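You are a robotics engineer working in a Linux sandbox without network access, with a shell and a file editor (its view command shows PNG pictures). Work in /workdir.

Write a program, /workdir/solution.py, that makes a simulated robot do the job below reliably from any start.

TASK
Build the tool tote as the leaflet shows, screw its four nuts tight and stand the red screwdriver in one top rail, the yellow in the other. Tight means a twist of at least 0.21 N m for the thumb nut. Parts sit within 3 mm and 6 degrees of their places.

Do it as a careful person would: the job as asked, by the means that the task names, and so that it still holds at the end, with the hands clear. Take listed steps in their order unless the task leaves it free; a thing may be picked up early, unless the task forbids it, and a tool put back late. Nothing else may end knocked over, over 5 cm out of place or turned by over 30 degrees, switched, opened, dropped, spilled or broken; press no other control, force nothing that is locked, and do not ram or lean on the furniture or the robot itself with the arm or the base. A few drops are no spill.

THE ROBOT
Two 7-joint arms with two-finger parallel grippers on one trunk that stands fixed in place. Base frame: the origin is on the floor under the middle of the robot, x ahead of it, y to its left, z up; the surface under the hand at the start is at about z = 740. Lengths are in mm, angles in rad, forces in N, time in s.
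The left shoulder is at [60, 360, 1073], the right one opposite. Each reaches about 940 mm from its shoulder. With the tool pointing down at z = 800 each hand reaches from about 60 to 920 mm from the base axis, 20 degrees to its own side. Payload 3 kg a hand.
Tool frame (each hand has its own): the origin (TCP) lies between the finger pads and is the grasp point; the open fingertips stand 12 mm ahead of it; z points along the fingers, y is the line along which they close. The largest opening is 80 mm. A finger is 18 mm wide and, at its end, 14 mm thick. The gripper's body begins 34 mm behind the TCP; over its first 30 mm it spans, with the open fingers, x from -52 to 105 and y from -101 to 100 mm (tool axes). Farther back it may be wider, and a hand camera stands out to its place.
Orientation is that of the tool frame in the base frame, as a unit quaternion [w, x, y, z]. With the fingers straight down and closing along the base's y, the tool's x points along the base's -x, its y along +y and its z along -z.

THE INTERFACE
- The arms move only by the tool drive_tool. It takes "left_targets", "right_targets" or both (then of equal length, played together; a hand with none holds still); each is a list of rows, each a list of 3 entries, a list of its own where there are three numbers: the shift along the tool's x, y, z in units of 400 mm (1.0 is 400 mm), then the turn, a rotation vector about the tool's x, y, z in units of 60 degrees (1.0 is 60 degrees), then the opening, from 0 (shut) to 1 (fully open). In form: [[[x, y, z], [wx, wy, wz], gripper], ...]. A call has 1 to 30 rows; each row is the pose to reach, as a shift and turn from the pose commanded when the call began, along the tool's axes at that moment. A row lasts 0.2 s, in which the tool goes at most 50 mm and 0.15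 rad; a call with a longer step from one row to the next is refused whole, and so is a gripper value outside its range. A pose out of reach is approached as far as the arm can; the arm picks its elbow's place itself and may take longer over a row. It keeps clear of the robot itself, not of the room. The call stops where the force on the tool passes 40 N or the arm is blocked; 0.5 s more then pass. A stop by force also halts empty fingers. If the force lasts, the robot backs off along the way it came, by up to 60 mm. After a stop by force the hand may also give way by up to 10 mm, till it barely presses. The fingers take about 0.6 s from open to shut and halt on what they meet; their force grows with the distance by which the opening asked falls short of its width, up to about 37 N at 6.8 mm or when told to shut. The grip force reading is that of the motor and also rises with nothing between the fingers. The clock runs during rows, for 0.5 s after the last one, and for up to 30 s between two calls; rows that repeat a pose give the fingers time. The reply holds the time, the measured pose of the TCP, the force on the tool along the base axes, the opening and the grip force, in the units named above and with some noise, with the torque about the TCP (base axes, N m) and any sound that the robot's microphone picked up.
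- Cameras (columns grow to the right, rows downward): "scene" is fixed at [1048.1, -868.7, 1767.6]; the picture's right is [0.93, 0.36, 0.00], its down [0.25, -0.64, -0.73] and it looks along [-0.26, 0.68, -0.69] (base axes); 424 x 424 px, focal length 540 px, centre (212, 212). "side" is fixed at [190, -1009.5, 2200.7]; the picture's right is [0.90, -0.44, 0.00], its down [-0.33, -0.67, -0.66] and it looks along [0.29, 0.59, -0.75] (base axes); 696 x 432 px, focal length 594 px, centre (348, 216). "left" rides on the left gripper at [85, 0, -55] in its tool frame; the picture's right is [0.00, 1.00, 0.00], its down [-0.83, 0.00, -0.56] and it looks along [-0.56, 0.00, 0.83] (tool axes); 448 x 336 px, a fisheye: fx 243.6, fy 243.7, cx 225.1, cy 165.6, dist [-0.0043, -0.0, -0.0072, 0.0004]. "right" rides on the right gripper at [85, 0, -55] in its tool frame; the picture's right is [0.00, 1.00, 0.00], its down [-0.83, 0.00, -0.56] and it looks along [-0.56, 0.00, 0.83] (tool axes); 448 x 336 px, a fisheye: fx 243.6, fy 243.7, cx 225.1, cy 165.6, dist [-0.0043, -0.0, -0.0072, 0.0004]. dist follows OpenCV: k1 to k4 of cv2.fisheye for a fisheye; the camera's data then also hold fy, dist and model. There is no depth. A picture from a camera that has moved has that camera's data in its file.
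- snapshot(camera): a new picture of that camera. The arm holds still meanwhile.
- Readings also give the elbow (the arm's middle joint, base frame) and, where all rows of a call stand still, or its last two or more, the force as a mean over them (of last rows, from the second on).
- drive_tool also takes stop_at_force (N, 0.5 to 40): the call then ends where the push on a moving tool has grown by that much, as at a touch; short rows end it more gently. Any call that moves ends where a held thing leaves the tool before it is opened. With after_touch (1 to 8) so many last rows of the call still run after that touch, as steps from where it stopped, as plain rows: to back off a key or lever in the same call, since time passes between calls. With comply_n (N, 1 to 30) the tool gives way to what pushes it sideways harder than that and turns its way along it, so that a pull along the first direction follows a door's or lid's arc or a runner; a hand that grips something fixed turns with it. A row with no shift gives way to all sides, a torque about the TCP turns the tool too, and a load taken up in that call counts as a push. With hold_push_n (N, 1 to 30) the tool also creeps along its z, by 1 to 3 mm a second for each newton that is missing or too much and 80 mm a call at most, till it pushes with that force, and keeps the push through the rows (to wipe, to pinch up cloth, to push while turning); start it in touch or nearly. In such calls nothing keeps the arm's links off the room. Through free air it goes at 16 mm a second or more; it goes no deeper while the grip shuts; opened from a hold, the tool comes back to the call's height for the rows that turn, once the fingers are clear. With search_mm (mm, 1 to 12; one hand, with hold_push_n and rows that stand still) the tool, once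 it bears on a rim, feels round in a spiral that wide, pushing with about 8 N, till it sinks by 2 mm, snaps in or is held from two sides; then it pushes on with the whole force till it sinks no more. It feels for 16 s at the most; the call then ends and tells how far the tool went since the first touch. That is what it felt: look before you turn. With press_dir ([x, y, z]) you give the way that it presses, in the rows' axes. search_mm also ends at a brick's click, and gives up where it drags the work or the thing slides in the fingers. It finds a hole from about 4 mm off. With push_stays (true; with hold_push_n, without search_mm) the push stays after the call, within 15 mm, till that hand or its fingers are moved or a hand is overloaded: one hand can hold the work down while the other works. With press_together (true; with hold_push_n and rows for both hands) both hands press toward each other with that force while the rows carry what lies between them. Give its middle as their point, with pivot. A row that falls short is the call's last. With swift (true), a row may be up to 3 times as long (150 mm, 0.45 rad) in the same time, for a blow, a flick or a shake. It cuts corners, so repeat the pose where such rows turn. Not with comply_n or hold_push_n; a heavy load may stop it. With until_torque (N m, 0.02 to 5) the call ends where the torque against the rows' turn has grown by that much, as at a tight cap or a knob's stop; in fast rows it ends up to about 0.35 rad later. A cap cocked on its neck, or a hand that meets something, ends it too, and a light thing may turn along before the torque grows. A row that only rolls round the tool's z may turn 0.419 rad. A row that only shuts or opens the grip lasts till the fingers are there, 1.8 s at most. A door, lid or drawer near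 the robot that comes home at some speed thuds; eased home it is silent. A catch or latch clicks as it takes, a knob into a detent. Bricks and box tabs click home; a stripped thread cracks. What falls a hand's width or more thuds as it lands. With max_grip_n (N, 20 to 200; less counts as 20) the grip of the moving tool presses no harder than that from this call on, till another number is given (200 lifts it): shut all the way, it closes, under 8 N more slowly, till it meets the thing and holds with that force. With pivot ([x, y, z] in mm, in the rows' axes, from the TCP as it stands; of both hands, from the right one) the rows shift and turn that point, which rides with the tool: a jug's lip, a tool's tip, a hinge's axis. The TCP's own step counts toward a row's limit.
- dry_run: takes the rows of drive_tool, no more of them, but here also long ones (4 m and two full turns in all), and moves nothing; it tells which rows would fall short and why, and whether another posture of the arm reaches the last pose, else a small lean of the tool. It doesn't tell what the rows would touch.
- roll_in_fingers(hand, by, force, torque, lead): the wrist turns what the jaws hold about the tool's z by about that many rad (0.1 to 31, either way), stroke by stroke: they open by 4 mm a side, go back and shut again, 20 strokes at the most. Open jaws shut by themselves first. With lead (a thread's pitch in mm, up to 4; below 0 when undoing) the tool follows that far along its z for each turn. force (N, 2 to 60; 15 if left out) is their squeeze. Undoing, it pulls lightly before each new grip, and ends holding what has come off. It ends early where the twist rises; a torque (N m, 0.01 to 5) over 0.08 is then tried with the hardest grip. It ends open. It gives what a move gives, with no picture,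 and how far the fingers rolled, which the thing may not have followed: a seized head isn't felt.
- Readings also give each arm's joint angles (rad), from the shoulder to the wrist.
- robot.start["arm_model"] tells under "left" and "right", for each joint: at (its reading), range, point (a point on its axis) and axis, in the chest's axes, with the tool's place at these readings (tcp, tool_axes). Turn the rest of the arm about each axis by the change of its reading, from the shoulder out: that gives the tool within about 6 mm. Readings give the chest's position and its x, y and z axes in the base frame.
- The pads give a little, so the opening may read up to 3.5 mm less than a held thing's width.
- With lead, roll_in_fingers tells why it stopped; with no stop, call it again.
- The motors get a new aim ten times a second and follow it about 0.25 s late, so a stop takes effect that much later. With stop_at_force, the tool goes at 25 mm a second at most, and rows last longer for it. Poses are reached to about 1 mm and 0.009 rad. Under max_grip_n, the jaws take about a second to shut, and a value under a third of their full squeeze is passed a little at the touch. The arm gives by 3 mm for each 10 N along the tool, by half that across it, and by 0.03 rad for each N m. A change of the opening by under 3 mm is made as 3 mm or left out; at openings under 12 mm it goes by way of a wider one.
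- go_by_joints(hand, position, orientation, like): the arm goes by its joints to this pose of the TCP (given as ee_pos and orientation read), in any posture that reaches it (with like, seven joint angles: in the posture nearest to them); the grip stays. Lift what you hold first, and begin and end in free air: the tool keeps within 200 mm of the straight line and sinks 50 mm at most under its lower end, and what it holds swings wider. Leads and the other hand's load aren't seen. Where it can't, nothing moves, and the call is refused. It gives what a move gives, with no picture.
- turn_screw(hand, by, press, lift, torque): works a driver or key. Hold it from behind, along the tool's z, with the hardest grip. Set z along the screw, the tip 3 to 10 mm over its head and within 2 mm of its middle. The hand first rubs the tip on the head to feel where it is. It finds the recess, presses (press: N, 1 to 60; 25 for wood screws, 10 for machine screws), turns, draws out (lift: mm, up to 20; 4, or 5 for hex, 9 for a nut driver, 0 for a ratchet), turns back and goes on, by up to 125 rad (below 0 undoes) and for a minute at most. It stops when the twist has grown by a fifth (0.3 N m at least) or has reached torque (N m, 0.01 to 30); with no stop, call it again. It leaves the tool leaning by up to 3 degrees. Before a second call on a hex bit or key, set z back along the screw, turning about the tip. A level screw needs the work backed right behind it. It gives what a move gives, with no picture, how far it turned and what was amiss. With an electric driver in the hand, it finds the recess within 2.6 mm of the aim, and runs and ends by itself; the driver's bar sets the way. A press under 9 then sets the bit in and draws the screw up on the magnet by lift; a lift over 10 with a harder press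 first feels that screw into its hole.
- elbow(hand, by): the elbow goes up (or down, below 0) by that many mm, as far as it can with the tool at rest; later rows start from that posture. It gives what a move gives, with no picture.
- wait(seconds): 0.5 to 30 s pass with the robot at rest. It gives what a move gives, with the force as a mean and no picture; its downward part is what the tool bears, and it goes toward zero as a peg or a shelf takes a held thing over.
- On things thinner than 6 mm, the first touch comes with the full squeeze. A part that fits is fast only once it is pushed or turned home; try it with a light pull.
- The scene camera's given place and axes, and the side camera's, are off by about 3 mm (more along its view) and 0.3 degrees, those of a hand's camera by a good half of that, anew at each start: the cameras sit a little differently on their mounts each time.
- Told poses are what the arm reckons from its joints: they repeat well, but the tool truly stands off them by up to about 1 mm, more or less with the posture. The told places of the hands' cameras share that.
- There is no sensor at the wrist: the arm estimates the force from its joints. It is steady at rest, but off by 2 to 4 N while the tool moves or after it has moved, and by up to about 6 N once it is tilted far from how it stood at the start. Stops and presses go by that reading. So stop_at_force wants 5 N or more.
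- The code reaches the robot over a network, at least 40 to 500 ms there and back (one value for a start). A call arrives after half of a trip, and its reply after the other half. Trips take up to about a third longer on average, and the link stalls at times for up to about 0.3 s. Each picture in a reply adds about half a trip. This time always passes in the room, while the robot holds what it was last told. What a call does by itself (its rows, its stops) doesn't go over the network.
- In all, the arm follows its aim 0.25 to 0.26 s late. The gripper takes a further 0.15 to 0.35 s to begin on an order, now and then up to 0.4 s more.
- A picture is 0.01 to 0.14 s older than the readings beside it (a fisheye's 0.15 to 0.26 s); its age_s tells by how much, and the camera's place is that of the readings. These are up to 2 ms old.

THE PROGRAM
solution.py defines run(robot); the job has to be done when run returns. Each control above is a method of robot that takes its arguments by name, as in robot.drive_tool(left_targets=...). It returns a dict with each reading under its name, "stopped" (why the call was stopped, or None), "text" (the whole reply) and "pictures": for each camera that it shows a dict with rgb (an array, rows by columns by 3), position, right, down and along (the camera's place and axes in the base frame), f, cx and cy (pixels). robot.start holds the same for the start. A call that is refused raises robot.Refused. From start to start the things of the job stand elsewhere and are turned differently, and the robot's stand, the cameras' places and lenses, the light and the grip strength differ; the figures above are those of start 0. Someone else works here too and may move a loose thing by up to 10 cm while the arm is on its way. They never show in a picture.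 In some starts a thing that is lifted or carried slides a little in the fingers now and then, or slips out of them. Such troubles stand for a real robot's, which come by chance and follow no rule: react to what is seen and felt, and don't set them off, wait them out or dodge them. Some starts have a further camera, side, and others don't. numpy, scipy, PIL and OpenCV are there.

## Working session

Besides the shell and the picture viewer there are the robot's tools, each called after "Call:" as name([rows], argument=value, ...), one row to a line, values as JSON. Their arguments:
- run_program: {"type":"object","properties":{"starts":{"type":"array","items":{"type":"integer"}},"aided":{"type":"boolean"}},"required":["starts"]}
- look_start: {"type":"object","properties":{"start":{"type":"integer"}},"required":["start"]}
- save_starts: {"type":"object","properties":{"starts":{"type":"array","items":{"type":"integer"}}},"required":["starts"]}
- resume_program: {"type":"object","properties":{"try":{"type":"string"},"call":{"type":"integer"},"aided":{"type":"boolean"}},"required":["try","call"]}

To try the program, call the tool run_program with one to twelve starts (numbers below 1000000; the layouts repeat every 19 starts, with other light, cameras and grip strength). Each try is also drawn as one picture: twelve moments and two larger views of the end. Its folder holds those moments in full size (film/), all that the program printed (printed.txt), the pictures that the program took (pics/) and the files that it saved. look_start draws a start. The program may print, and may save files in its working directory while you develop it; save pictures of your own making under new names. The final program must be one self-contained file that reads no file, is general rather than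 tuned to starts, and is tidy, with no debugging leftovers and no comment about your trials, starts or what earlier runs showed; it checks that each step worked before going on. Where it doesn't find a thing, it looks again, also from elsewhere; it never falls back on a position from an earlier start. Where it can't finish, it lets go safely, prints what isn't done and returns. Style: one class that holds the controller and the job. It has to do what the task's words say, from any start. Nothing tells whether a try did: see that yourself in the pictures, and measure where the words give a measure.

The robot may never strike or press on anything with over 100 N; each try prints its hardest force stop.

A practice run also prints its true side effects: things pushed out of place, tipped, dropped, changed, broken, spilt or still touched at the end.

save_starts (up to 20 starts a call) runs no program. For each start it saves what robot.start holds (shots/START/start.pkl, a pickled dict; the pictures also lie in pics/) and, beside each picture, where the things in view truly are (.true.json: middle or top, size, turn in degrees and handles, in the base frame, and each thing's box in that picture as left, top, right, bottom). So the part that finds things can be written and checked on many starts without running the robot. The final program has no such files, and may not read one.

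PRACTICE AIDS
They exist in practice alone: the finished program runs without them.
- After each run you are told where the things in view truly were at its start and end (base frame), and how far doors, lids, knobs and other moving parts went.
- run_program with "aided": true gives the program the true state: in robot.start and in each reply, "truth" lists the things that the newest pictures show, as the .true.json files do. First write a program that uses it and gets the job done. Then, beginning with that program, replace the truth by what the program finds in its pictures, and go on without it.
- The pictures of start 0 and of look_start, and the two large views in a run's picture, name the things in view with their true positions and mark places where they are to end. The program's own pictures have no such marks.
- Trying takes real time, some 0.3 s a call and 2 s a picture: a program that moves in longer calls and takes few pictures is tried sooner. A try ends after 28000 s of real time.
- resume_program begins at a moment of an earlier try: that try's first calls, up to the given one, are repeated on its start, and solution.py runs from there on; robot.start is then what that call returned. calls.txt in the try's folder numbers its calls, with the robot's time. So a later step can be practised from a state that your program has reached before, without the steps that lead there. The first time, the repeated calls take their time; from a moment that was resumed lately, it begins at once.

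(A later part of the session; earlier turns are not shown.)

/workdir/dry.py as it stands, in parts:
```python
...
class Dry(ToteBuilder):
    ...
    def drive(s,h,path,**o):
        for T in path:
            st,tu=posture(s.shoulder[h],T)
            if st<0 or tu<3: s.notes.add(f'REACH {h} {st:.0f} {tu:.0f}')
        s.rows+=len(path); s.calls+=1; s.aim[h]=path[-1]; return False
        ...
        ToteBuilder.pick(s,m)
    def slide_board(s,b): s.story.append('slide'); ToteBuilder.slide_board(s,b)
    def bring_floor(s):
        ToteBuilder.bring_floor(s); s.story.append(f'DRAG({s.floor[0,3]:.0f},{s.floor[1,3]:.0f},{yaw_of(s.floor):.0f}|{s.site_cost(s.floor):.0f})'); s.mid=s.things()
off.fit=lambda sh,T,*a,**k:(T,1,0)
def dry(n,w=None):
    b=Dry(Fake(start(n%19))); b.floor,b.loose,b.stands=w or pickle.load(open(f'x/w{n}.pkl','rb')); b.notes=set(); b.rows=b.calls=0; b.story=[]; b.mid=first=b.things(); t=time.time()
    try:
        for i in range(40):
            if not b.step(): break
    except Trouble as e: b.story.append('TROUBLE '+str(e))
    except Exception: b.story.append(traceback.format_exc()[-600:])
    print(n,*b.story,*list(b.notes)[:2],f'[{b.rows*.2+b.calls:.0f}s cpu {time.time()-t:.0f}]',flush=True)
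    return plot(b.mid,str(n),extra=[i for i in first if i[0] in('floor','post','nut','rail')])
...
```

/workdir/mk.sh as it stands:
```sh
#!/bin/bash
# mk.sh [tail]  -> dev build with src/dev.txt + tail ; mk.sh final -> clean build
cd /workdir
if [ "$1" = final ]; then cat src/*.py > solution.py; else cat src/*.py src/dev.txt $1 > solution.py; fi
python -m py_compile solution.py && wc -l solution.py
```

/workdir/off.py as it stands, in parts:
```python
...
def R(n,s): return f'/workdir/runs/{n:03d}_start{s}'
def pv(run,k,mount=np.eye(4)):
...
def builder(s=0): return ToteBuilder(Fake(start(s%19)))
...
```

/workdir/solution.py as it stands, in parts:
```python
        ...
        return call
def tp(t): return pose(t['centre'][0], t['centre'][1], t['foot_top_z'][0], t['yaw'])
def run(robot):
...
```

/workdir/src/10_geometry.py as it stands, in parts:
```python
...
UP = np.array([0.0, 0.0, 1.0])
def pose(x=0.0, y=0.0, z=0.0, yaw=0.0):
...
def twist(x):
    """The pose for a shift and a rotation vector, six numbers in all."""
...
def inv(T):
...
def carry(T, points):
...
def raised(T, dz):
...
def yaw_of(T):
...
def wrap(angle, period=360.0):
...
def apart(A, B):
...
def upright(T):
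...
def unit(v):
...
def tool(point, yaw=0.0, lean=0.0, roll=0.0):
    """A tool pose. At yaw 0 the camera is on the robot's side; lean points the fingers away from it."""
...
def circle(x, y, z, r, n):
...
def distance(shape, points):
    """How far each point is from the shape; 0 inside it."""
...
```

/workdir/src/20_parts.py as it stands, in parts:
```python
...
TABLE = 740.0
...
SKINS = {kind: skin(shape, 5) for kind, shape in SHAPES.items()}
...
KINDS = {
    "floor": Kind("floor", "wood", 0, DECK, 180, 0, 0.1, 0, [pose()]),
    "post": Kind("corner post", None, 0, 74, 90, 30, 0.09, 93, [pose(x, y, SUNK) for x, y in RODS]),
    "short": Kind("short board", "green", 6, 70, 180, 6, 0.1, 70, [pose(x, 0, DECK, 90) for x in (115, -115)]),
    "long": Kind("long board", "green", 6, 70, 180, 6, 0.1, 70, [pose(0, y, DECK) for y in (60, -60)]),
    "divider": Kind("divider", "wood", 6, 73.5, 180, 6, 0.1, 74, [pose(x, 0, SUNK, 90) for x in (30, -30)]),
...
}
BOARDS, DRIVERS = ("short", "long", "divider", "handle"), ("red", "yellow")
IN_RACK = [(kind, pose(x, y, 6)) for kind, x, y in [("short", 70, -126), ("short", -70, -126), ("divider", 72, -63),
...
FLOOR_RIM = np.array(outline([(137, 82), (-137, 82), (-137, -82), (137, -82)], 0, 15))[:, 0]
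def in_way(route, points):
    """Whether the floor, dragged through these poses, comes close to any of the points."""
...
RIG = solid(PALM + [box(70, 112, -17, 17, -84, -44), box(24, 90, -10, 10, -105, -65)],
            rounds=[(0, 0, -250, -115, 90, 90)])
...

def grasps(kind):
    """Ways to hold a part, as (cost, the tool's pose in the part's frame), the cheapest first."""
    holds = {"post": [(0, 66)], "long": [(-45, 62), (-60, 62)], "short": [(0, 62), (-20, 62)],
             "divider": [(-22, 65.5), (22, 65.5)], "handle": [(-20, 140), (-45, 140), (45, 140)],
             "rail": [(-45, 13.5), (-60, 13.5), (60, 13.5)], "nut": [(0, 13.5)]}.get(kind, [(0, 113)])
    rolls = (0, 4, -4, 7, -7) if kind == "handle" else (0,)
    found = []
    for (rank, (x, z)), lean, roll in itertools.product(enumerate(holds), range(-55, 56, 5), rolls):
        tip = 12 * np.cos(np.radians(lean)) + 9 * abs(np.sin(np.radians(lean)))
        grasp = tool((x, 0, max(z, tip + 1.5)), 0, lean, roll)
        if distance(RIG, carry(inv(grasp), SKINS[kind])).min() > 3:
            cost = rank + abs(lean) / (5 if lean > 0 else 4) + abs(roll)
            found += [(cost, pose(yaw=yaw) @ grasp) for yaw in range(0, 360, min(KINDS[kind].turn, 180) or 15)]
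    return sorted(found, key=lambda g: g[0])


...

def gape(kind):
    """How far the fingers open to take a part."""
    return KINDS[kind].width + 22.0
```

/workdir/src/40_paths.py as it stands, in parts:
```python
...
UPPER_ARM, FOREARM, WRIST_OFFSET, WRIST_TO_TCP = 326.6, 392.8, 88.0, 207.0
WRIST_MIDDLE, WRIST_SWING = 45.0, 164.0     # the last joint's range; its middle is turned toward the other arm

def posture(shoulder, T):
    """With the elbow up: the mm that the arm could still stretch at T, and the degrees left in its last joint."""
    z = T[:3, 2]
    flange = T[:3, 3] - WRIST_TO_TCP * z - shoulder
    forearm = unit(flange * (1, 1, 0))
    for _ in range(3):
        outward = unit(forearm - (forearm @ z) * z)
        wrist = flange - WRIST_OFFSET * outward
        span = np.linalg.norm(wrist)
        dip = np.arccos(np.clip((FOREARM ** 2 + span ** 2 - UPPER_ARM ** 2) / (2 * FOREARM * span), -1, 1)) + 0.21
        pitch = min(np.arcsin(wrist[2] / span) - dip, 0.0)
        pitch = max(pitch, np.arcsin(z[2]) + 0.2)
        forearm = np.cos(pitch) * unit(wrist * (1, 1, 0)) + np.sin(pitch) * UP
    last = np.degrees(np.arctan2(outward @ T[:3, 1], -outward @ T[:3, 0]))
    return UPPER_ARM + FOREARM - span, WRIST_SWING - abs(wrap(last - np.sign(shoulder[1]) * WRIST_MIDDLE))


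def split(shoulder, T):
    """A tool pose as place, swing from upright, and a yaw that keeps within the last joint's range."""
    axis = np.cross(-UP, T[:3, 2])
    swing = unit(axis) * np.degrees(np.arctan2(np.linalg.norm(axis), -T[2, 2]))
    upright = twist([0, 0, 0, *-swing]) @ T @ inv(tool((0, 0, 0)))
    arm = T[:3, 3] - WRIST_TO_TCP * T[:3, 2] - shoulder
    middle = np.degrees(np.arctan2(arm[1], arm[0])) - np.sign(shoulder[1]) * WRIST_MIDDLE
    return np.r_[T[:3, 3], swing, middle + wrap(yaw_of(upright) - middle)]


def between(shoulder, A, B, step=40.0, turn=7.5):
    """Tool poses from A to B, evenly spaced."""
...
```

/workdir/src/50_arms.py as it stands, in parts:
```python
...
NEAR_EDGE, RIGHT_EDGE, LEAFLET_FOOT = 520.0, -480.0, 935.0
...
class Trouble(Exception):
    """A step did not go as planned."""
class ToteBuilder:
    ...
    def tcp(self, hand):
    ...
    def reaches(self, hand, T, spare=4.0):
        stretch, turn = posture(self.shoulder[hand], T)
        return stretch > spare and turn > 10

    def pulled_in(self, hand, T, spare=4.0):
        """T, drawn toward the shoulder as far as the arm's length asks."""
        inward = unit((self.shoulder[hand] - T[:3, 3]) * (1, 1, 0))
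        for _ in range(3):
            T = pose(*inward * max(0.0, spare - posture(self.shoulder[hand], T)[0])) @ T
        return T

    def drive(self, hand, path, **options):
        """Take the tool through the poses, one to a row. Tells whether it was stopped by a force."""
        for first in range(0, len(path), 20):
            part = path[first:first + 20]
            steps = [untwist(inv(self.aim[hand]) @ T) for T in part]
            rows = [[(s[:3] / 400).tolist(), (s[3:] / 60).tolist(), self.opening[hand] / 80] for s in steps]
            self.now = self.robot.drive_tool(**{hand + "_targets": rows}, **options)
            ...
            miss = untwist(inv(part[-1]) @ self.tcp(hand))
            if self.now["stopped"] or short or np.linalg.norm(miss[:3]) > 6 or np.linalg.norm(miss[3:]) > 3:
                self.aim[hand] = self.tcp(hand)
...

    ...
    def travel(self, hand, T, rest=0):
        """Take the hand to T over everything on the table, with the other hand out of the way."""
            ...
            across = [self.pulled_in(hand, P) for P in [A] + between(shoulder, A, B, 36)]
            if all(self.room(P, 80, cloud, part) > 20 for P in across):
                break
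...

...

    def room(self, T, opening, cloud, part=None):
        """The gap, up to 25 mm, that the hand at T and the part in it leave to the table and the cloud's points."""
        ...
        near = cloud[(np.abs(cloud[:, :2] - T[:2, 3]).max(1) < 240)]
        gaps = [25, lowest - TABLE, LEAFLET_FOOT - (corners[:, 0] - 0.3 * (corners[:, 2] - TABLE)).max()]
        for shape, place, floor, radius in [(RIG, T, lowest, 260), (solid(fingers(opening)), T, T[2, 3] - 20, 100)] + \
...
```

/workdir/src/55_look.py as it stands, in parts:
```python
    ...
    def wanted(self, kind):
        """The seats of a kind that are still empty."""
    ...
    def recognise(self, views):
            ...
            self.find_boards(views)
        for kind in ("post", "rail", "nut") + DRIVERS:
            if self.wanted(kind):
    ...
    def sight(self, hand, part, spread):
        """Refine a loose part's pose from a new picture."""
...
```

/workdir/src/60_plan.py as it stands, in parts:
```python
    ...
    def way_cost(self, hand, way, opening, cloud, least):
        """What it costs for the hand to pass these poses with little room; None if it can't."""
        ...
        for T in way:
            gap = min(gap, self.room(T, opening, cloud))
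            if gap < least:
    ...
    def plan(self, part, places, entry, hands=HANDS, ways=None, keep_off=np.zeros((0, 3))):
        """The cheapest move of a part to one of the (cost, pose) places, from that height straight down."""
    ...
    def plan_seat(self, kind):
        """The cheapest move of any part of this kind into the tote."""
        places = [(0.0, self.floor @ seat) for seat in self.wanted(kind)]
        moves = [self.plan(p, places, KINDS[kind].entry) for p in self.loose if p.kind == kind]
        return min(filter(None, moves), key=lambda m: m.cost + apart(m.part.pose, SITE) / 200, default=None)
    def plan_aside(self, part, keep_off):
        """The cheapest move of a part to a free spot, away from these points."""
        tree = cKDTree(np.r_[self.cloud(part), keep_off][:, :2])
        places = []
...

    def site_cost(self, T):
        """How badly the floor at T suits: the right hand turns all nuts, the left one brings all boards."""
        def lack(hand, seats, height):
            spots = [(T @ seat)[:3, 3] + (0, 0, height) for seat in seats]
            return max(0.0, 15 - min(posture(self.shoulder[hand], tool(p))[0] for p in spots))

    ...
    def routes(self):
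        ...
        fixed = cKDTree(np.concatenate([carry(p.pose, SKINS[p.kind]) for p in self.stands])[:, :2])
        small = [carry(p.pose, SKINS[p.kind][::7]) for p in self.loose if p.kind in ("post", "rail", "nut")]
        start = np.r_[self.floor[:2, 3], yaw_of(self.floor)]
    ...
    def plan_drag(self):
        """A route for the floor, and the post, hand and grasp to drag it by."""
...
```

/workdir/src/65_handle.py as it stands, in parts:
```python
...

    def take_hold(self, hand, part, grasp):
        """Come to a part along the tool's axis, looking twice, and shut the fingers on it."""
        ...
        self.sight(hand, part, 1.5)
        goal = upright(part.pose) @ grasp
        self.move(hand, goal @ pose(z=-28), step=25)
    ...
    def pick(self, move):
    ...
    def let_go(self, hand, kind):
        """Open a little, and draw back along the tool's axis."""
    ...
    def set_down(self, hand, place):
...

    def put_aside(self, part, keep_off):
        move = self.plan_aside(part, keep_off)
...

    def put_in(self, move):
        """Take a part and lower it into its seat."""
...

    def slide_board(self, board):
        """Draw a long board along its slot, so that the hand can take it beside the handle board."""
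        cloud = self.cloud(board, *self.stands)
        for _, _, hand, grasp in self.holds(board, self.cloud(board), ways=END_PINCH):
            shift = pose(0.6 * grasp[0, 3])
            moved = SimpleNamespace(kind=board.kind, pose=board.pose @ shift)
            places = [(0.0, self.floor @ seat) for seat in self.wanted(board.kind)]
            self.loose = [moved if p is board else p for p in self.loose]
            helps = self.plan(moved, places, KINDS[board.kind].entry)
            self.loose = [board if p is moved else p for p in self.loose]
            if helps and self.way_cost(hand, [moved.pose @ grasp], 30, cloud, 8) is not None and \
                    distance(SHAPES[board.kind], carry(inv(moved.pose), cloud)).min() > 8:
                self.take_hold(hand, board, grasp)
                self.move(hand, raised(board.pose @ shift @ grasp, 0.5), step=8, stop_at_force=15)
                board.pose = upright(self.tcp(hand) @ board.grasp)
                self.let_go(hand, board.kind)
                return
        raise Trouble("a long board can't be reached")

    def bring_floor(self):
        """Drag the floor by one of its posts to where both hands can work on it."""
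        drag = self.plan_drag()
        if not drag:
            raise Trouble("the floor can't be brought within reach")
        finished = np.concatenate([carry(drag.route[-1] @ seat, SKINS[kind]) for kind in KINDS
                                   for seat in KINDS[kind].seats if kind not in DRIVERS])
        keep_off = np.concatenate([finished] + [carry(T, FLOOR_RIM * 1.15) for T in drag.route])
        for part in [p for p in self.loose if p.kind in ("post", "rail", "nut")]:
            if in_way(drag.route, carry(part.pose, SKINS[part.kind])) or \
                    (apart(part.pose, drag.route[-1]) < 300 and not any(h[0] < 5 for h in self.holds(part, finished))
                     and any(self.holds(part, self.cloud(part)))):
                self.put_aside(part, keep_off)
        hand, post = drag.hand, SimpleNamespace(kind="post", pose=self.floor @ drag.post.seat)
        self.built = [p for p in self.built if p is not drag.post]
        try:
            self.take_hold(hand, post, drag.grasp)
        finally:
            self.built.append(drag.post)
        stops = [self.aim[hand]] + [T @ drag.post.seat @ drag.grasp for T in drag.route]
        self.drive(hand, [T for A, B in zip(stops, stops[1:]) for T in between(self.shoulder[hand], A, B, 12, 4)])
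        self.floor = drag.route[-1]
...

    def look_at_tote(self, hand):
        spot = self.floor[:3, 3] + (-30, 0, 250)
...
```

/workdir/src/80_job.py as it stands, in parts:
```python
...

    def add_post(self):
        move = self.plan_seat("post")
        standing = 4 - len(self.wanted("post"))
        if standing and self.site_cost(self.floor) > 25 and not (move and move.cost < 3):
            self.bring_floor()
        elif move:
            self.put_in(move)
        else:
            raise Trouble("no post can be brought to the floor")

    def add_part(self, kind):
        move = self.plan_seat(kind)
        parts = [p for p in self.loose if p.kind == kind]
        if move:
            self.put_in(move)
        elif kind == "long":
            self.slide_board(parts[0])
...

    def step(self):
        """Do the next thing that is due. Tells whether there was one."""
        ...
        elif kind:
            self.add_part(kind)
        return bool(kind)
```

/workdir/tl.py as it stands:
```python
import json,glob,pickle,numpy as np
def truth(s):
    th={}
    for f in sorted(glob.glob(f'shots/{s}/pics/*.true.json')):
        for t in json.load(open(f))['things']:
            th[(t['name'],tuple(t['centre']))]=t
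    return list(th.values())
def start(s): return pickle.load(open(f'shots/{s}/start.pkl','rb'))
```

```bash
cd /workdir; cat x/o1 x/o2; tail -n 8 runs/009_start0/log.txt | cut -c1-300
```

```text
0 poR poL poR/5 TROUBLE there is no room to put a top rail aside [96s cpu 4]
1 poR poR poR> raR>/15$8 nuR> DRAG(612,-30,90|0) poR poL/35$9 shL shL loL slide loL diL diL haL raR raR nuR/15$5 nuR/15$4 nuR/15$6 TROUBLE a thumb nut can't be brought to its place [567s cpu 86]
2 poR poL poR> raR>/15$9 DRAG(630,-50,100|0) poR poR shL shL loL slide loL diL diL haL raR TROUBLE a top rail can't be brought to its place [468s cpu 8]
3 poR poR TROUBLE there is no room to put a top rail aside [55s cpu 3]
4 poR poR TROUBLE there is no room to put a top rail aside [55s cpu 3]
5 poR poL TROUBLE there is no room to put a top rail aside [62s cpu 6]
6 poL poR poR raR> raR> nuR> nuR> DRAG(612,-10,90|0) poR shL shL loL slide TROUBLE a long board can't be reached [353s cpu 41]
7 poR poR raR> DRAG(630,-90,-100|0) poR poR/15$5 shL shL loL slide loL diL diL haL raR raR nuR/15$4 nuR/15$5 nuR/15$6 TROUBLE a thumb nut can't be brought to its place [522s cpu 123]
8 poR poR poR/5 nuR> nuR> DRAG(630,10,100|0) poR/30$10 shL shL loL slide loL diL diL haL/10 raR raR/5 nuR/15$4 nuR/15$4 nuR/15$4 TROUBLE a thumb nut can't be brought to its place [539s cpu 352]
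9 poL poR raR> nuR> DRAG(612,30,90|2) poR poR shL shL loL slide loL diL diL haL raR TROUBLE a top rail can't be brought to its place [453s cpu 9]
10 poR raR> raR>$6 nuR> DRAG(612,-30,90|0) poR poR poR shL shL loL slide TROUBLE a long board can't be reached [306s cpu 11]
11 poR poR raR>$6 DRAG(630,-30,80|0) poR poR shL shL loL slide TROUBLE a long board can't be reached [253s cpu 4]
12 poR poR/5 raR> DRAG(650,10,110|0) poR poR/15$5 shL shL loL slide loL diL diL haL raR raR nuR/15$4 nuR/15$4 nuR/15$4 nuL/15$7 reR/20$5 yeR/20$5 [619s cpu 162]
13 poR poR DRAG(612,10,90|0) poR poR/20$6 shL shL loL slide loL diL diL haL raR raR nuR/15$4 nuR/15$4 nuR/15$4 TROUBLE a thumb nut can't be brought to its place [501s cpu 188]
14 poL poR poR raR>$6 DRAG(630,-70,80|0) poR shL shL loL slide loL diL diL haL TROUBLE a top rail can't be brought to its place [400s cpu 10]
15 poR poR poR DRAG(612,10,-90|0) poR/20$6 shL shL loL slide TROUBLE a long board can't be reached [221s cpu 4]
16 poR poR TROUBLE there is no room to put a top rail aside [56s cpu 4]
17 poR poR TROUBLE there is no room to put a top rail aside [59s cpu 3]
18 poR poR poR> raR> nuR> nuR>/20$7 poL>$5 DRAG(650,10,-70|0) poR poR shL shL loL slide loL diL diL haL raR TROUBLE a top rail can't be brought to its place [519s cpu 22]
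    ~~~~~~^^^^^^^^^^^^^^^^^^^^^^^^^
  File "solution.py", line 703, in move
    return self.drive(hand, between(self.shoulder[hand], self.aim[hand], T, step, turn) + [T] * rest, **options)
           ~~~~~~~~~~^^^^^^^^^^^^^^^^^^^^^^^^^^^^^^^^^^^^^^^^^^^^^^^^^^^^^^^^^^^^^^^^^^^^^^^^^^^^^^^^^^^^^^^^^^^
  File "solution.py", line 692, in drive
    raise Trouble(f"the {hand} arm did not get where it was sent")
<run_path>.Trouble: the right arm did not get where it was sent
```

```bash
cd /workdir && sed -i "s/t\['foot_top_z'\]\[0\], t\['yaw'\])/t['foot_top_z'][0], t['yaw'] + 90)/" x/e3.txt && ./mk.sh x/e3.txt
```

```text
1250 solution.py
```

Call:
run_program(starts=[0], aided=true)

```text
start 0: the program ran to its end; ended at 22 s after 17 calls; force stops 0; side effects: none; picture: runs/010_start0/film.png
truly, at the start (base frame, mm): tote floor middle [696.0, 125.0, 793.0], turned -81.0 degrees; slotted corner post middle [865.0, 174.0, 777.0], turned -139.0 degrees; slotted corner post middle [608.0, -67.0, 777.0], turned 81.0 degrees; slotted corner post middle [690.0, -371.0, 777.0], turned 4.0 degrees; slotted corner post middle [550.0, 5.0, 777.0], turned -50.0 degrees; long side board middle [723.0, 466.0, 781.0], turned -79.0 degrees; short end board middle [613.0, 373.0, 781.0], turned -79.0 degrees; notched divider middle [675.0, 383.0, 783.0], turned -79.0 degrees; long side board middle [785.0, 477.0, 781.0], turned -79.0 degrees; short end board middle [586.0, 511.0, 781.0], turned -79.0 degrees; notched divider middle [648.0, 525.0, 783.0], turned -79.0 degrees; handle board middle [847.0, 489.0, 820.0], turned -79.0 degrees; top rail middle [719.0, -100.0, 745.0], turned -82.0 degrees; short screwdriver middle [753.0, -293.0, 812.0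], turned -61.0 degrees; top rail middle [877.0, -77.0, 745.0], turned 11.0 degrees; short screwdriver middle [710.0, -217.0, 812.0], turned -61.0 degrees
truly, at the end (base frame, mm): tote floor middle [690.0, 128.0, 793.0], turned -82.0 degrees; slotted corner post middle [865.0, 174.0, 777.0], turned -139.0 degrees; slotted corner post middle [590.0, -63.0, 777.0], turned 72.0 degrees; slotted corner post middle [690.0, -371.0, 777.0], turned 4.0 degrees; slotted corner post middle [550.0, 5.0, 777.0], turned -50.0 degrees; long side board middle [723.0, 466.0, 781.0], turned -79.0 degrees; short end board middle [613.0, 373.0, 781.0], turned -79.0 degrees; notched divider middle [675.0, 383.0, 783.0], turned -79.0 degrees; long side board middle [785.0, 477.0, 781.0], turned -79.0 degrees; short end board middle [586.0, 511.0, 781.0], turned -79.0 degrees; notched divider middle [648.0, 525.0, 783.0], turned -79.0 degrees; handle board middle [847.0, 489.0, 820.0], turned -79.0 degrees; top rail middle [709.0, -96.0, 745.0], turned -81.0 degrees; short screwdriver middle [753.0, -293.0, 812.0], turned -61.0 degrees; top rail middle [877.0, -77.0, 745.0], turned 11.0 degrees; short screwdriver middle [710.0, -217.0, 812.0], turned -61.0 degrees
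```

```bash
cd /workdir && cut -c1-230 runs/010_start0/log.txt | tail -n 32
```

```text
[{'name': 'top rail', 'centre': [719.0, -100.0, 745.0], 'size': [52.0, 150.0, 10.0], 'yaw': -82.0, 'tilt': 0, 'foot_top_z': [740.0, 750.0]}, {'name': 'top rail', 'centre': [877.0, -77.0, 745.0], 'size': [52.0, 150.0, 10.0], 'yaw':
  #1 t=1.8 drive l [6] p=[429.4, 480.1, 1049.8] F=[0.8, 0.0, -0.4] T=[-0.08, 0.11, 0.13] w=79.9 g=0.1 
  #2 t=3.1 drive r [3] p=[555.5, -222.2, 940.1] F=[-0.9, -0.7, 1.1] T=[0.11, -0.26, -0.11] w=59.9 g=0.1 
  #3 t=5.2 drive r [7] p=[776.0, -97.4, 889.2] F=[-1.8, 0.2, -1.4] T=[-0.09, -0.49, -0.09] w=59.9 g=0.1 
  #4 t=6.9 drive r [5] p=[848.1, -82.5, 799.5] F=[-0.6, 0.3, -0.9] T=[-0.01, -0.21, 0.01] w=59.9 g=0.1 
  #5 pic 0 right
  #6 t=8.6 drive r [3] p=[876.8, -76.9, 772.6] F=[-1.1, 0.7, 1.6] T=[-0.14, 0.01, -0.08] w=59.9 g=0.0 
  #7 t=9.9 drive r [3, 5] p=[876.4, -76.6, 772.0] F=[-1.9, 0.4, 0.6] T=[-0.23, -0.14, -0.02] w=59.9 g=0.0 stopped in row 3 (right hand): the force on the tool changed by as much as was asked; the commanded pose now lies on the row
  #8 t=12.5 drive r [10, 6, [0.6320128252795537, 8.795391215003778e-05, 0.7749579220488465]] p=[847.5, -68.2, 777.5] F=[-0.4, 0.8, -1.1] T=[-0.11, -0.39, -0.11] w=59.9 g=0.0 stopped in row 10 (right hand): the arm was blocked (for
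  #9 pic 1 right
  #10 t=13.7 drive r [1] p=[847.2, -68.2, 786.4] F=[0.0, 0.3, -1.7] T=[0.03, -0.35, -0.05] w=59.9 g=0.1  the right forearm leant on something, up to 7 N hardest press of base, trunk or arm so far: 40 N stops so far: 1
  #11 t=15.2 drive r [4] p=[808.8, -76.4, 832.3] F=[0.0, 0.8, -1.1] T=[0.03, -0.24, -0.05] w=59.9 g=0.1  hardest press of base, trunk or arm so far: 40 N stops so far: 1
  #12 pic 2 right
want [827. -62. 740.   0.   0. 101.] got [877. -77. 740.   0.   0. 101.]
  #13 t=17.0 drive r [3] p=[809.0, -76.5, 938.9] F=[-0.4, 0.0, -1.6] T=[-0.03, -0.25, 0.02] w=69.9 g=0.1  hardest press of base, trunk or arm so far: 40 N stops so far: 1
  #14 t=18.3 drive r [3] p=[823.1, -86.7, 914.1] F=[-1.2, -0.8, 0.1] T=[0.03, -0.16, 0.04] w=69.9 g=0.1  hardest press of base, trunk or arm so far: 40 N stops so far: 1
  #15 t=20.0 drive r [5] p=[861.4, -79.9, 805.6] F=[0.0, 0.1, -0.9] T=[-0.02, -0.14, -0.1] w=69.9 g=0.0  hardest press of base, trunk or arm so far: 40 N stops so far: 1
  #16 pic 3 right
  #17 t=21.6 drive r [2] p=[872.2, -77.8, 777.8] F=[-0.7, -0.4, -1.3] T=[0.06, -0.35, 0.01] w=69.9 g=0.2  right hand out of reach, approached as far as the arm can: row 2 (row 2: the arm is stretched; short by 10.0 mm and 0.0 rad)
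Traceback (most recent call last):
  File "solution.py", line 1249, in run
    P = press(P, pose(0, 15) @ P @ pose(yaw=15), 20, 70, 10)
  File "solution.py", line 1241, in press
    b.move(h, raised(P @ G, 6), step=20)
    ~~~~~~^^^^^^^^^^^^^^^^^^^^^^^^^^^^^^
  File "solution.py", line 703, in move
    return self.drive(hand, between(self.shoulder[hand], self.aim[hand], T, step, turn) + [T] * rest, **options)
           ~~~~~~~~~~^^^^^^^^^^^^^^^^^^^^^^^^^^^^^^^^^^^^^^^^^^^^^^^^^^^^^^^^^^^^^^^^^^^^^^^^^^^^^^^^^^^^^^^^^^^
  File "solution.py", line 692, in drive
    raise Trouble(f"the {hand} arm did not get where it was sent")
<run_path>.Trouble: the right arm did not get where it was sent
```

```bash
cd /workdir && ls runs/010_start0 runs/010_start0/film | tr '\n' ' '; sed -n 9p runs/010_start0/log.txt | cut -c200-900; python - <<'E'
from off import *
for k in (0,1):
    v=pv(R(10,0),k); print(v.last['right_joint angles'],v.last['right_elbow'],v.last['right_ee_pos'])
E
```

```text
runs/010_start0: calls.txt film film.png log.txt p000.pkl p001.pkl p002.pkl p003.pkl pics printed.txt solution.py  runs/010_start0/film: 00_0s.png 01_0s.png 02_5s.png 03_5s.png 04_5s.png 05_13s.png 06_13s.png 07_18s.png 08_18s.png 09_18s.png 10_22s.png 11_22s.png hand): the arm was blocked (forearm on something outside); the commanded pose is now the measured one the right forearm leant on something, up to 41 N hardest press of base, trunk or arm so far: 40 N stops so far: 1 stopped in row 10 (right hand): the arm was blocked (forearm on something outside); the commanded pose is now the measured one
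[0.403, 1.121, -0.124, 1.288, -0.297, 0.051, 0.489] [359.0, -244.1, 1137.1] [848.1, -82.5, 799.5]
[0.426, 1.196, -0.14, 1.22, -0.276, 0.031, 0.517] [360.0, -236.9, 1113.0] [847.5, -68.2, 777.5]
```

View /workdir/runs/010_start0/film.png

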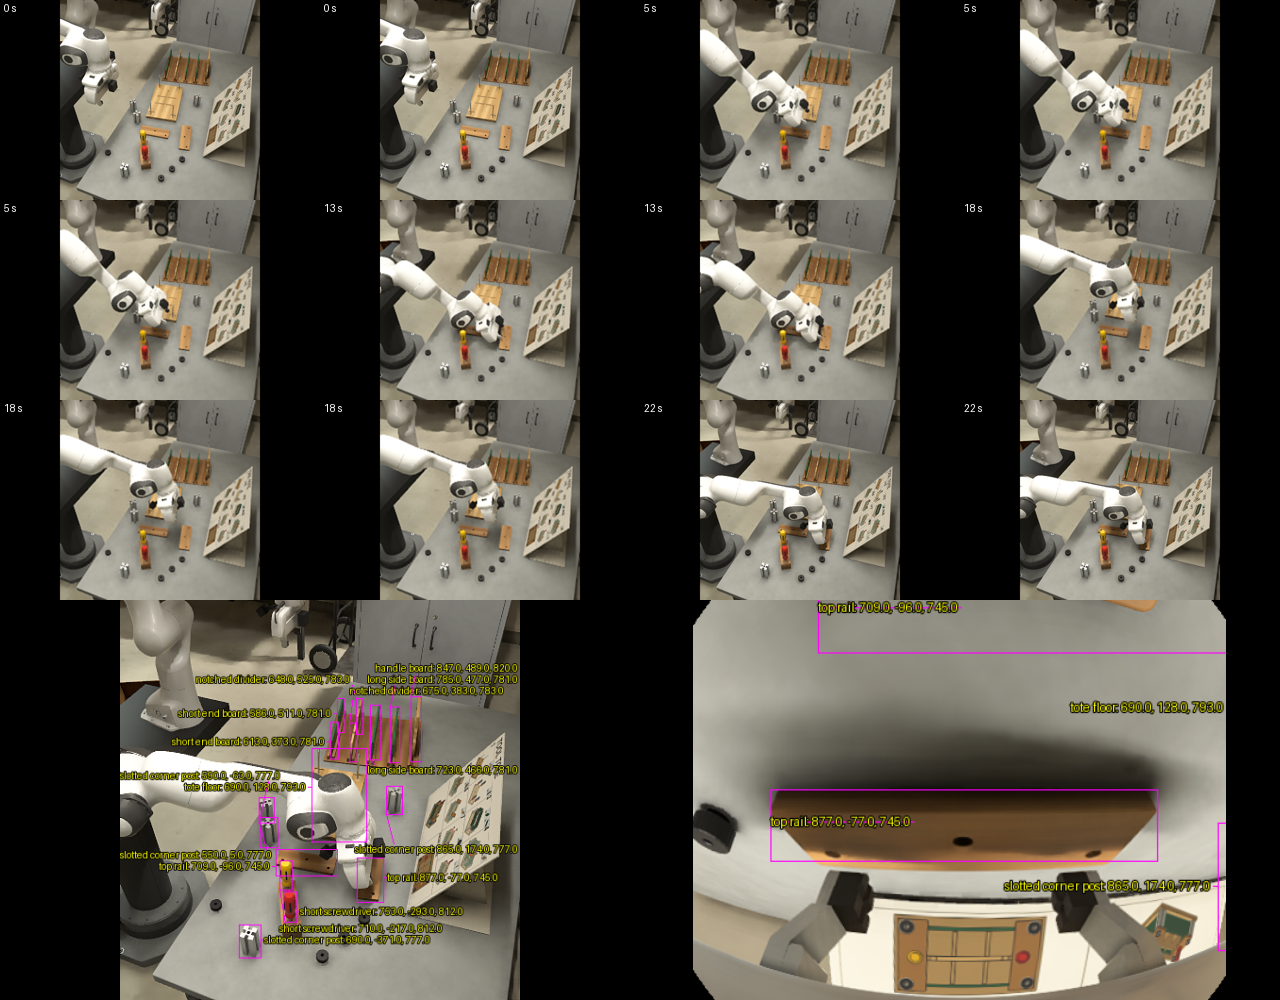

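```bash
cd /workdir && cat >> off.py <<'E'
def fk(st,hand,q):
    m=st['arm_model'][hand]; chest=np.eye(4); chest[:3,:3]=np.array(st['chest axes']).T; chest[:3,3]=st['chest position']
    T=chest.copy(); out=[]
    for p,a,at,qq in zip(m['point'],m['axis'],m['at'],q):
        p=np.array(p,float); a=np.array(a,float); out.append((carry(T,p),T[:3,:3]@a))
        T=T@pose(*p)@twist([0,0,0,*np.degrees(a*(qq-at))])@pose(*-p)
    return out,carry(T,m['tcp'])
E
python - <<'E'
from off import *
st=start(0); b=builder(0)
for k in (0,1):
    v=pv(R(10,0),k); J,t=fk(st,'right',v.last['right_joint angles'])
    print(t,v.last['right_ee_pos'])
    for j in (3,4,5,6): print(j+1,*J[j])
    z=v.tool[:3,2]; fl=v.tool[:3,3]-207*z; print('flange',fl)
F=pose(690,128,740,-82); rod=carry(F,[115,-60,107]); w,a=J[5]; d=rod-w; print(rod,d@a,np.linalg.norm(d-(d@a)*a))
d=np.array([590,-63,814])-w; print(d@a,np.linalg.norm(d-(d@a)*a))
print(st['arm_model']['left']['axis'][5],st['arm_model']['right']['axis'][5],st['arm_model']['right']['range'])
E
```

```text
[847.94 -81.73 799.7 ] [848.1, -82.5, 799.5]
4 [ 358.52 -243.87 1136.49] [-0.34  0.93 -0.11]
5 [ 666.84 -158.9   908.49] [ 0.66  0.15 -0.74]
6 [ 666.84 -158.9   908.49] [-0.52  0.8  -0.3 ]
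7 [784.88 -93.95 876.35] [ 0.63  0.12 -0.77]
flange [ 717.61 -107.41  958.25]
[847.34 -68.15 776.84] [847.5, -68.2, 777.5]
4 [ 359.78 -236.66 1112.48] [-0.36  0.92 -0.13]
5 [ 666.04 -148.58  882.89] [ 0.66  0.15 -0.74]
6 [ 666.04 -148.58  882.89] [-0.53  0.79 -0.3 ]
7 [783.48 -81.69 852.6 ] [ 0.64  0.14 -0.76]
flange [715.2  -95.93 934.27]
[646.59   5.77 847.  ] 143.42760521555945 70.1399109567165
129.01469656615657 34.75025098060026
[0.017, 0.9999, 0.0003] [-0.2615, 0.9652, 0.0] [[-2.86234, 2.86234], [-1.72788, 1.72788], [-2.86234, 2.86234], [0.10472, 3.03687], [-2.86234, 2.86234], [-0.57596, 3.12414], [-3.64774, 2.07694]]
```

```bash
cd /workdir && python - <<'E'
def sub(p,a,b,n=1):
    s=open(p).read(); assert a in s,(p,a); open(p,'w').write(s.replace(a,b) if n==0 else s.replace(a,b,n))
def cut(p,a,b,new):
    s=open(p).read(); i=s.index(a); j=s.index(b,i) if b else len(s); open(p,'w').write(s[:i]+new+s[j:])
open('ed.py','w').write('''def sub(p,a,b,n=1):
    p='/workdir/src/'+p; s=open(p).read(); assert a in s,(p,a); open(p,'w').write(s.replace(a,b) if n==0 else s.replace(a,b,n))
def cut(p,a,b,new):
    p='/workdir/src/'+p; s=open(p).read(); i=s.index(a); j=s.index(b,i+1) if b else len(s); open(p,'w').write(s[:i]+new+s[j:])
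''')
from ed import *
cut('40_paths.py','def posture','def split','''# stretch: the mm that the arm could still go out; turn: the degrees left in its last joint
Posture = namedtuple("Posture", "stretch turn wrist outward elbow")


def posture(shoulder, T):
    """How the arm stands, with its elbow up, when the tool is at T."""
    z = T[:3, 2]
    flange = T[:3, 3] - WRIST_TO_TCP * z - shoulder
    forearm = unit(flange * (1, 1, 0))
    for _ in range(3):
        outward = unit(forearm - (forearm @ z) * z)
        wrist = flange - WRIST_OFFSET * outward
        span, level = np.linalg.norm(wrist), unit(wrist * (1, 1, 0))
        dip = np.arccos(min(1.0, (FOREARM ** 2 + span ** 2 - UPPER_ARM ** 2) / (2 * FOREARM * span)))
        slope = np.arcsin(wrist[2] / span) - dip
        pitch = max(min(slope - 0.21, 0.0), np.arcsin(max(z[2], -1.0)) + 0.2)
        forearm = np.cos(pitch) * level + np.sin(pitch) * UP
    last = np.degrees(np.arctan2(outward @ T[:3, 1], -outward @ T[:3, 0]))
    return Posture(UPPER_ARM + FOREARM - span, WRIST_SWING - abs(wrap(last - np.sign(shoulder[1]) * WRIST_MIDDLE)),
                   shoulder + wrist, outward, shoulder + wrist - FOREARM * (np.cos(slope) * level + np.sin(slope) * UP))


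def arm_gap(shoulder, T, points):
    """How close the wrist's housing and the forearm come to the points and the table."""
    arm = posture(shoulder, T)
    points = points[points[:, 2] > arm.wrist[2] - 125]
    across, gaps = np.cross(arm.outward, T[:3, 2]), []
    for doubt in (0.2, -0.2):
        axis, centre = across + doubt * arm.outward, arm.wrist + doubt * WRIST_OFFSET * across
        for a, b, radius in ((centre - 40 * axis, centre + 85 * axis, 55), (centre + 60 * axis, arm.elbow, 50)):
            along = np.clip((points - a) @ (b - a) / ((b - a) @ (b - a)), 0, 1)
            gap = np.linalg.norm(points - a - along[:, None] * (b - a), axis=1).min(initial=min(a[2], b[2]) - TABLE)
            gaps.append(gap - radius)
    return min(gaps)


''')
sub('50_arms.py','''        stretch, turn = posture(self.shoulder[hand], T)
        return stretch > spare and turn > 10''','''        arm = posture(self.shoulder[hand], T)
        return arm.stretch > spare and arm.turn > 10''')
sub('50_arms.py','posture(self.shoulder[hand], T)[0]','posture(self.shoulder[hand], T).stretch')
sub('60_plan.py','tool(p))[0]','tool(p)).stretch')
sub('50_arms.py','def room(self, T,','def room(self, hand, T,')
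sub('50_arms.py','self.room(P, 80','self.room(hand, P, 80')
sub('60_plan.py','self.room(T,','self.room(hand, T,')
sub('50_arms.py','''        gaps = [25, lowest - TABLE, LEAFLET_FOOT - (corners[:, 0] - 0.3 * (corners[:, 2] - TABLE)).max()]''','''        gaps = [25, lowest - TABLE, arm_gap(self.shoulder[hand], T, cloud),
                LEAFLET_FOOT - (corners[:, 0] - 0.3 * (corners[:, 2] - TABLE)).max()]''')
cut('20_parts.py','def grasps(kind)','def gape','''def tip_depth(lean):
    """How far the fingertips reach below the TCP."""
    return 12 * np.cos(np.radians(lean)) + 9 * abs(np.sin(np.radians(lean)))


def grasps(kind):
    """Ways to hold a part, as (cost, the tool's pose in the part's frame), the cheapest first."""
    holds = {"post": [(0, 66)], "long": [(-45, 62), (-60, 62)], "short": [(0, 62), (-20, 62)],
             "divider": [(-22, 65.5), (22, 65.5)], "handle": [(-20, 140), (-45, 140), (45, 140)],
             "rail": [(-45, 13.5), (-60, 13.5), (60, 13.5)], "nut": [(0, 15)]}.get(kind, [(0, 113)])
    rolls = (0, 4, -4, 7, -7) if kind == "handle" else (0,)
    found = []
    for (rank, (x, z)), lean, roll in itertools.product(enumerate(holds), range(-55, 56, 5), rolls):
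        grasp = tool((x, 0, max(z, tip_depth(lean) + 1.5)), 0, lean, roll)
        if distance(RIG, carry(inv(grasp), SKINS[kind])).min() > 3:
            cost = rank + abs(lean) / (5 if lean > 0 else 4) + abs(roll)
            found += [(cost, pose(yaw=yaw) @ grasp) for yaw in range(0, 360, min(KINDS[kind].turn, 180) or 15)]
    return sorted(found, key=lambda g: g[0])


GRASPS = {kind: grasps(kind) for kind in KINDS if kind != "floor"}
UPRIGHT_ON_NUT = [(cost, grasp) for cost, grasp in GRASPS["nut"] if cost == 0]
AT_BOARD_END = [(lean / 10, pose(yaw=yaw) @ tool((-101, 0, 65), 0, lean)) for lean in (10, 20, 0) for yaw in (0, 180)]
ON_RAIL_TOP = [(abs(lean) / 5, pose(yaw=yaw) @ tool((0, 0, 10 + tip_depth(lean)), 0, lean))
               for lean in sorted(range(-50, 51, 5), key=abs) for yaw in (90, 270)]


''')
sub('60_plan.py','''        moves = [self.plan(p, places, KINDS[kind].entry) for p in self.loose if p.kind == kind]''','''        ways = UPRIGHT_ON_NUT if kind == "nut" else None
        moves = [self.plan(p, places, KINDS[kind].entry, ways=ways) for p in self.loose if p.kind == kind]''')
sub('60_plan.py','''        tree = cKDTree(np.r_''','''        if not any(self.holds(part, self.cloud(part))):
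            return None
        tree = cKDTree(np.r_''')
sub('60_plan.py','''    def site_cost(''','''    def plan_slide(self, part, ways, shifts):
        """The shortest slide after which the part can be picked up, as (hand, grasp, place)."""
        cloud = self.cloud(part)
        around = self.cloud(part, *[p for p in self.stands if p.kind == "rack" and part.kind in BOARDS])
        tree, rim = cKDTree(around[:, :2]), SKINS[part.kind][SKINS[part.kind][:, 2] == 0][::2]
        slack = min(8.0, tree.query(carry(part.pose, rim)[:, :2])[0].min() - 2)
        starts = list(itertools.islice(self.holds(part, cloud, ways=ways), 6))
        for shift in shifts if starts else ():
            route = [part.pose @ pose(x, y, 0, yaw) for x, y, yaw in np.linspace((0, 0, 0), shift, 7)[1:]]
            rims = np.array([carry(T, rim)[:, :2] for T in route])
            if tree.query(rims)[0].min() < slack or (rims[-1] < (NEAR_EDGE, RIGHT_EDGE)).any():
                continue
            moved = SimpleNamespace(kind=part.kind, pose=route[-1])
            after = next(self.holds(moved, cloud, ways=[way for way in GRASPS[part.kind] if way[0] < 5]), None)
            for _, _, hand, grasp in starts if after and after[1] - after[0] < 2 else ():
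                if self.way_cost(hand, [T @ grasp for T in route[1::2]], gape(part.kind), cloud, 4) is not None:
                    return SimpleNamespace(part=part, hand=hand, grasp=grasp, place=route[-1])
        return None

    def site_cost(''')
cut('65_handle.py','    def put_aside','    def put_in','''    def put_aside(self, parts, keep_off):
        """Take the first of the parts that can be taken to a free spot. Tells whether there was one."""
        for part in parts:
            move = self.plan_aside(part, keep_off)
            if move:
                self.pick(move)
                self.set_down(move.hand, move.place)
                return True
        return False

''')
cut('65_handle.py','    def slide_board','    def look_at_tote','''    def slide_board(self, board):
        """Draw a long board along its slot, so that the hand can take it beside the handle board."""
        move = self.plan_slide(board, AT_BOARD_END, [(side * x, 0, 0) for x in (60, 70, 50) for side in (1, -1)])
        if move:
            shift = inv(board.pose) @ move.place
            self.take_hold(move.hand, board, move.grasp)
            self.move(move.hand, raised(board.pose @ shift @ move.grasp, 0.5), step=8, stop_at_force=15)
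            board.pose = upright(self.tcp(move.hand) @ board.grasp)
            self.let_go(move.hand, board.kind)
        return bool(move)

    def slide_rail(self, rail):
        """Draw a rail over the table with the fingertips on its top, to where the fingers can get around it."""
        shifts = itertools.product(range(-120, 121, 20), range(-120, 121, 20), (0, 30, -30, 60, -60))
        move = self.plan_slide(rail, ON_RAIL_TOP, sorted(shifts, key=lambda s: np.hypot(*s[:2]) + 1.5 * abs(s[2]))[1:])
        if move:
            hand = move.hand
            self.come_to(hand, rail, move.grasp)
            self.move(hand, raised(rail.pose @ move.grasp, 6), step=20)
            self.move(hand, raised(rail.pose @ move.grasp, -3), step=4, stop_at_force=5)
            start = self.aim[hand]
            path = between(self.shoulder[hand], start, upright(move.place) @ inv(upright(rail.pose)) @ start, 10, 4)
            self.drive(hand, [start] * 3 + path, hold_push_n=8, press_dir=(-start[2, :3]).tolist())
            rail.pose = pose(*(self.tcp(hand) @ inv(move.grasp))[:2, 3], TABLE, yaw_of(self.tcp(hand) @ inv(move.grasp)))
            self.move(hand, raised(self.aim[hand], 10), step=10)
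            self.move(hand, self.aim[hand] @ pose(z=-60), rest=2)
            self.sight(hand, rail, 8)
        return bool(move)

    def make_room(self, parts, keep_off):
        """Do one thing that makes one of these parts easier to pick up."""
        for part in parts:
            if (part.kind == "long" and self.slide_board(part)) or (part.kind == "rail" and self.slide_rail(part)):
                return
        for part in parts:
            around = carry(part.pose, circle(0, 0, 0, 110, 30) + circle(0, 0, 0, 55, 15))[:, 0]
            near = [p for p in self.loose if p.kind in SMALL and p is not part and apart(p.pose, part.pose) < 170]
            if self.put_aside(sorted(near, key=lambda p: apart(p.pose, part.pose)), np.r_[keep_off, around]):
                return
        raise Trouble(f"a {KINDS[parts[0].kind].name} can't be reached")

    def bring_floor(self):
        """Clear the way, a part at a time; then drag the floor by a post to where both hands can work on it."""
        drag = self.plan_drag()
        if not drag:
            raise Trouble("the floor can't be brought within reach")
        finished = carry(drag.route[-1], FINISHED)
        keep_off = np.concatenate([finished] + [carry(T, FLOOR_RIM * 1.15) for T in drag.route])
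        small = [p for p in self.loose if p.kind in SMALL]
        blocking = [p for p in small if in_way(drag.route, carry(p.pose, SKINS[p.kind]))]
        hemmed = [p for p in small if p.kind != "post" and apart(p.pose, drag.route[-1]) < 400 and
                  not any(self.holds(p, finished, ways=[way for way in GRASPS[p.kind] if way[0] < 9]))]
        if self.put_aside(blocking + hemmed, keep_off):
            return
        if blocking:
            return self.make_room(blocking, keep_off)
        hand, post = drag.hand, SimpleNamespace(kind="post", pose=self.floor @ drag.post.seat)
        self.built = [p for p in self.built if p is not drag.post]
        try:
            self.take_hold(hand, post, drag.grasp)
        finally:
            self.built.append(drag.post)
        stops = [self.aim[hand]] + [T @ drag.post.seat @ drag.grasp for T in drag.route]
        self.drive(hand, [T for A, B in zip(stops, stops[1:]) for T in between(self.shoulder[hand], A, B, 12, 4)])
        self.floor = drag.route[-1]
        self.let_go(hand, "post")
        self.look_at_tote(hand)

''')
cut('65_handle.py','    def take_hold','        goal = upright','''    def come_to(self, hand, part, grasp):
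        """Come near a part along the tool's axis, looking at it twice."""
        self.opening[hand] = gape(part.kind)
        self.travel(hand, part.pose @ grasp @ pose(z=-110), rest=2)
        self.sight(hand, part, 4)
        self.move(hand, part.pose @ grasp @ pose(z=-45), step=25, rest=2)
        self.sight(hand, part, 1.5)

    def take_hold(self, hand, part, grasp):
        info = KINDS[part.kind]
        self.come_to(hand, part, grasp)
''')
sub('20_parts.py','''BOARDS, DRIVERS = ("short", "long", "divider", "handle"), ("red", "yellow")''','''BOARDS, DRIVERS, SMALL = ("short", "long", "divider", "handle"), ("red", "yellow"), ("post", "rail", "nut")
FINISHED = np.concatenate([carry(seat, SKINS[k]) for k in KINDS for seat in KINDS[k].seats if k not in DRIVERS])''')
sub('60_plan.py','in ("post", "rail", "nut")]','in SMALL]')
sub('55_look.py','("post", "rail", "nut") + DRIVERS','SMALL + DRIVERS')
cut('80_job.py','    def add_post','    def step','''    def add_post(self):
        move = self.plan_seat("post")
        if len(self.wanted("post")) < 4 and self.site_cost(self.floor) > 25 and not (move and move.cost < 4):
            self.bring_floor()
        else:
            self.add_part("post", move)

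    def add_part(self, kind, move):
        parts = [p for p in self.loose if p.kind == kind]
        keep_off = carry(self.floor, FINISHED)
        if move:
            self.put_in(move)
        elif kind not in SMALL or not self.put_aside(parts, keep_off):
            self.make_room(parts, keep_off)

''')
sub('80_job.py','self.add_part(kind)','self.add_part(kind, self.plan_seat(kind))')
sub('50_arms.py','''            if self.now["stopped"] or short''','''            if "hold_push_n" in options and not self.now["stopped"]:
                self.aim[hand] = self.tcp(hand)
            elif self.now["stopped"] or short''')
s=open('dry.py').read()
s=s.replace("st,tu=posture(s.shoulder[h],T)","st,tu,*_=posture(s.shoulder[h],T)")
s=s.replace("    def slide_board(s,b): s.story.append('slide'); ToteBuilder.slide_board(s,b)\n","""    def plan_slide(s,p,*a):
        m=ToteBuilder.plan_slide(s,p,*a); s.story.append(f"slide-{p.kind[:2]}"+(f"{m.hand[0].upper()}{apart(m.place,p.pose):.0f}/{np.degrees(np.arccos(-m.grasp[2,2])):.0f}" if m else 'X')); return m
""")
s=s.replace("    def bring_floor(s):\n        ToteBuilder.bring_floor(s); ","    def look_at_tote(s,h):\n        ToteBuilder.look_at_tote(s,h); ")
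s=s.replace("if not b.step(): break","if not b.step() or time.time()-t>100: break")
open('dry.py','w').write(s)
E
python - <<'E'
from off import *
b=builder(0)
for k in (0,1):
    v=pv(R(10,0),k); a=posture(b.shoulder['right'],v.tool); print(a, np.cross(a.outward,v.tool[:3,2]), arm_gap(b.shoulder['right'],v.tool,np.array([[646.6,5.8,847.]])), arm_gap(b.shoulder['right'],v.tool,np.array([[590,-63,814.]])))
E
timeout 550 bash dry.sh
```

```text
Posture(stretch=np.float64(59.948240800242615), turn=np.float64(93.72266470449657), wrist=array([ 664.76, -155.83,  907.2 ]), outward=array([0.6 , 0.55, 0.58]), elbow=array([ 363.29, -257.66, 1137.51])) [-0.49  0.83 -0.27] 27.461228401777916 27.469742526420333
Posture(stretch=np.float64(50.62884731785539), turn=np.float64(92.03487199446047), wrist=array([ 663.93, -145.07,  882.32]), outward=array([0.58, 0.56, 0.59]), elbow=array([ 365.21, -251.43, 1114.14])) [-0.5   0.82 -0.28] 9.521215542594575 5.405254917942166
```

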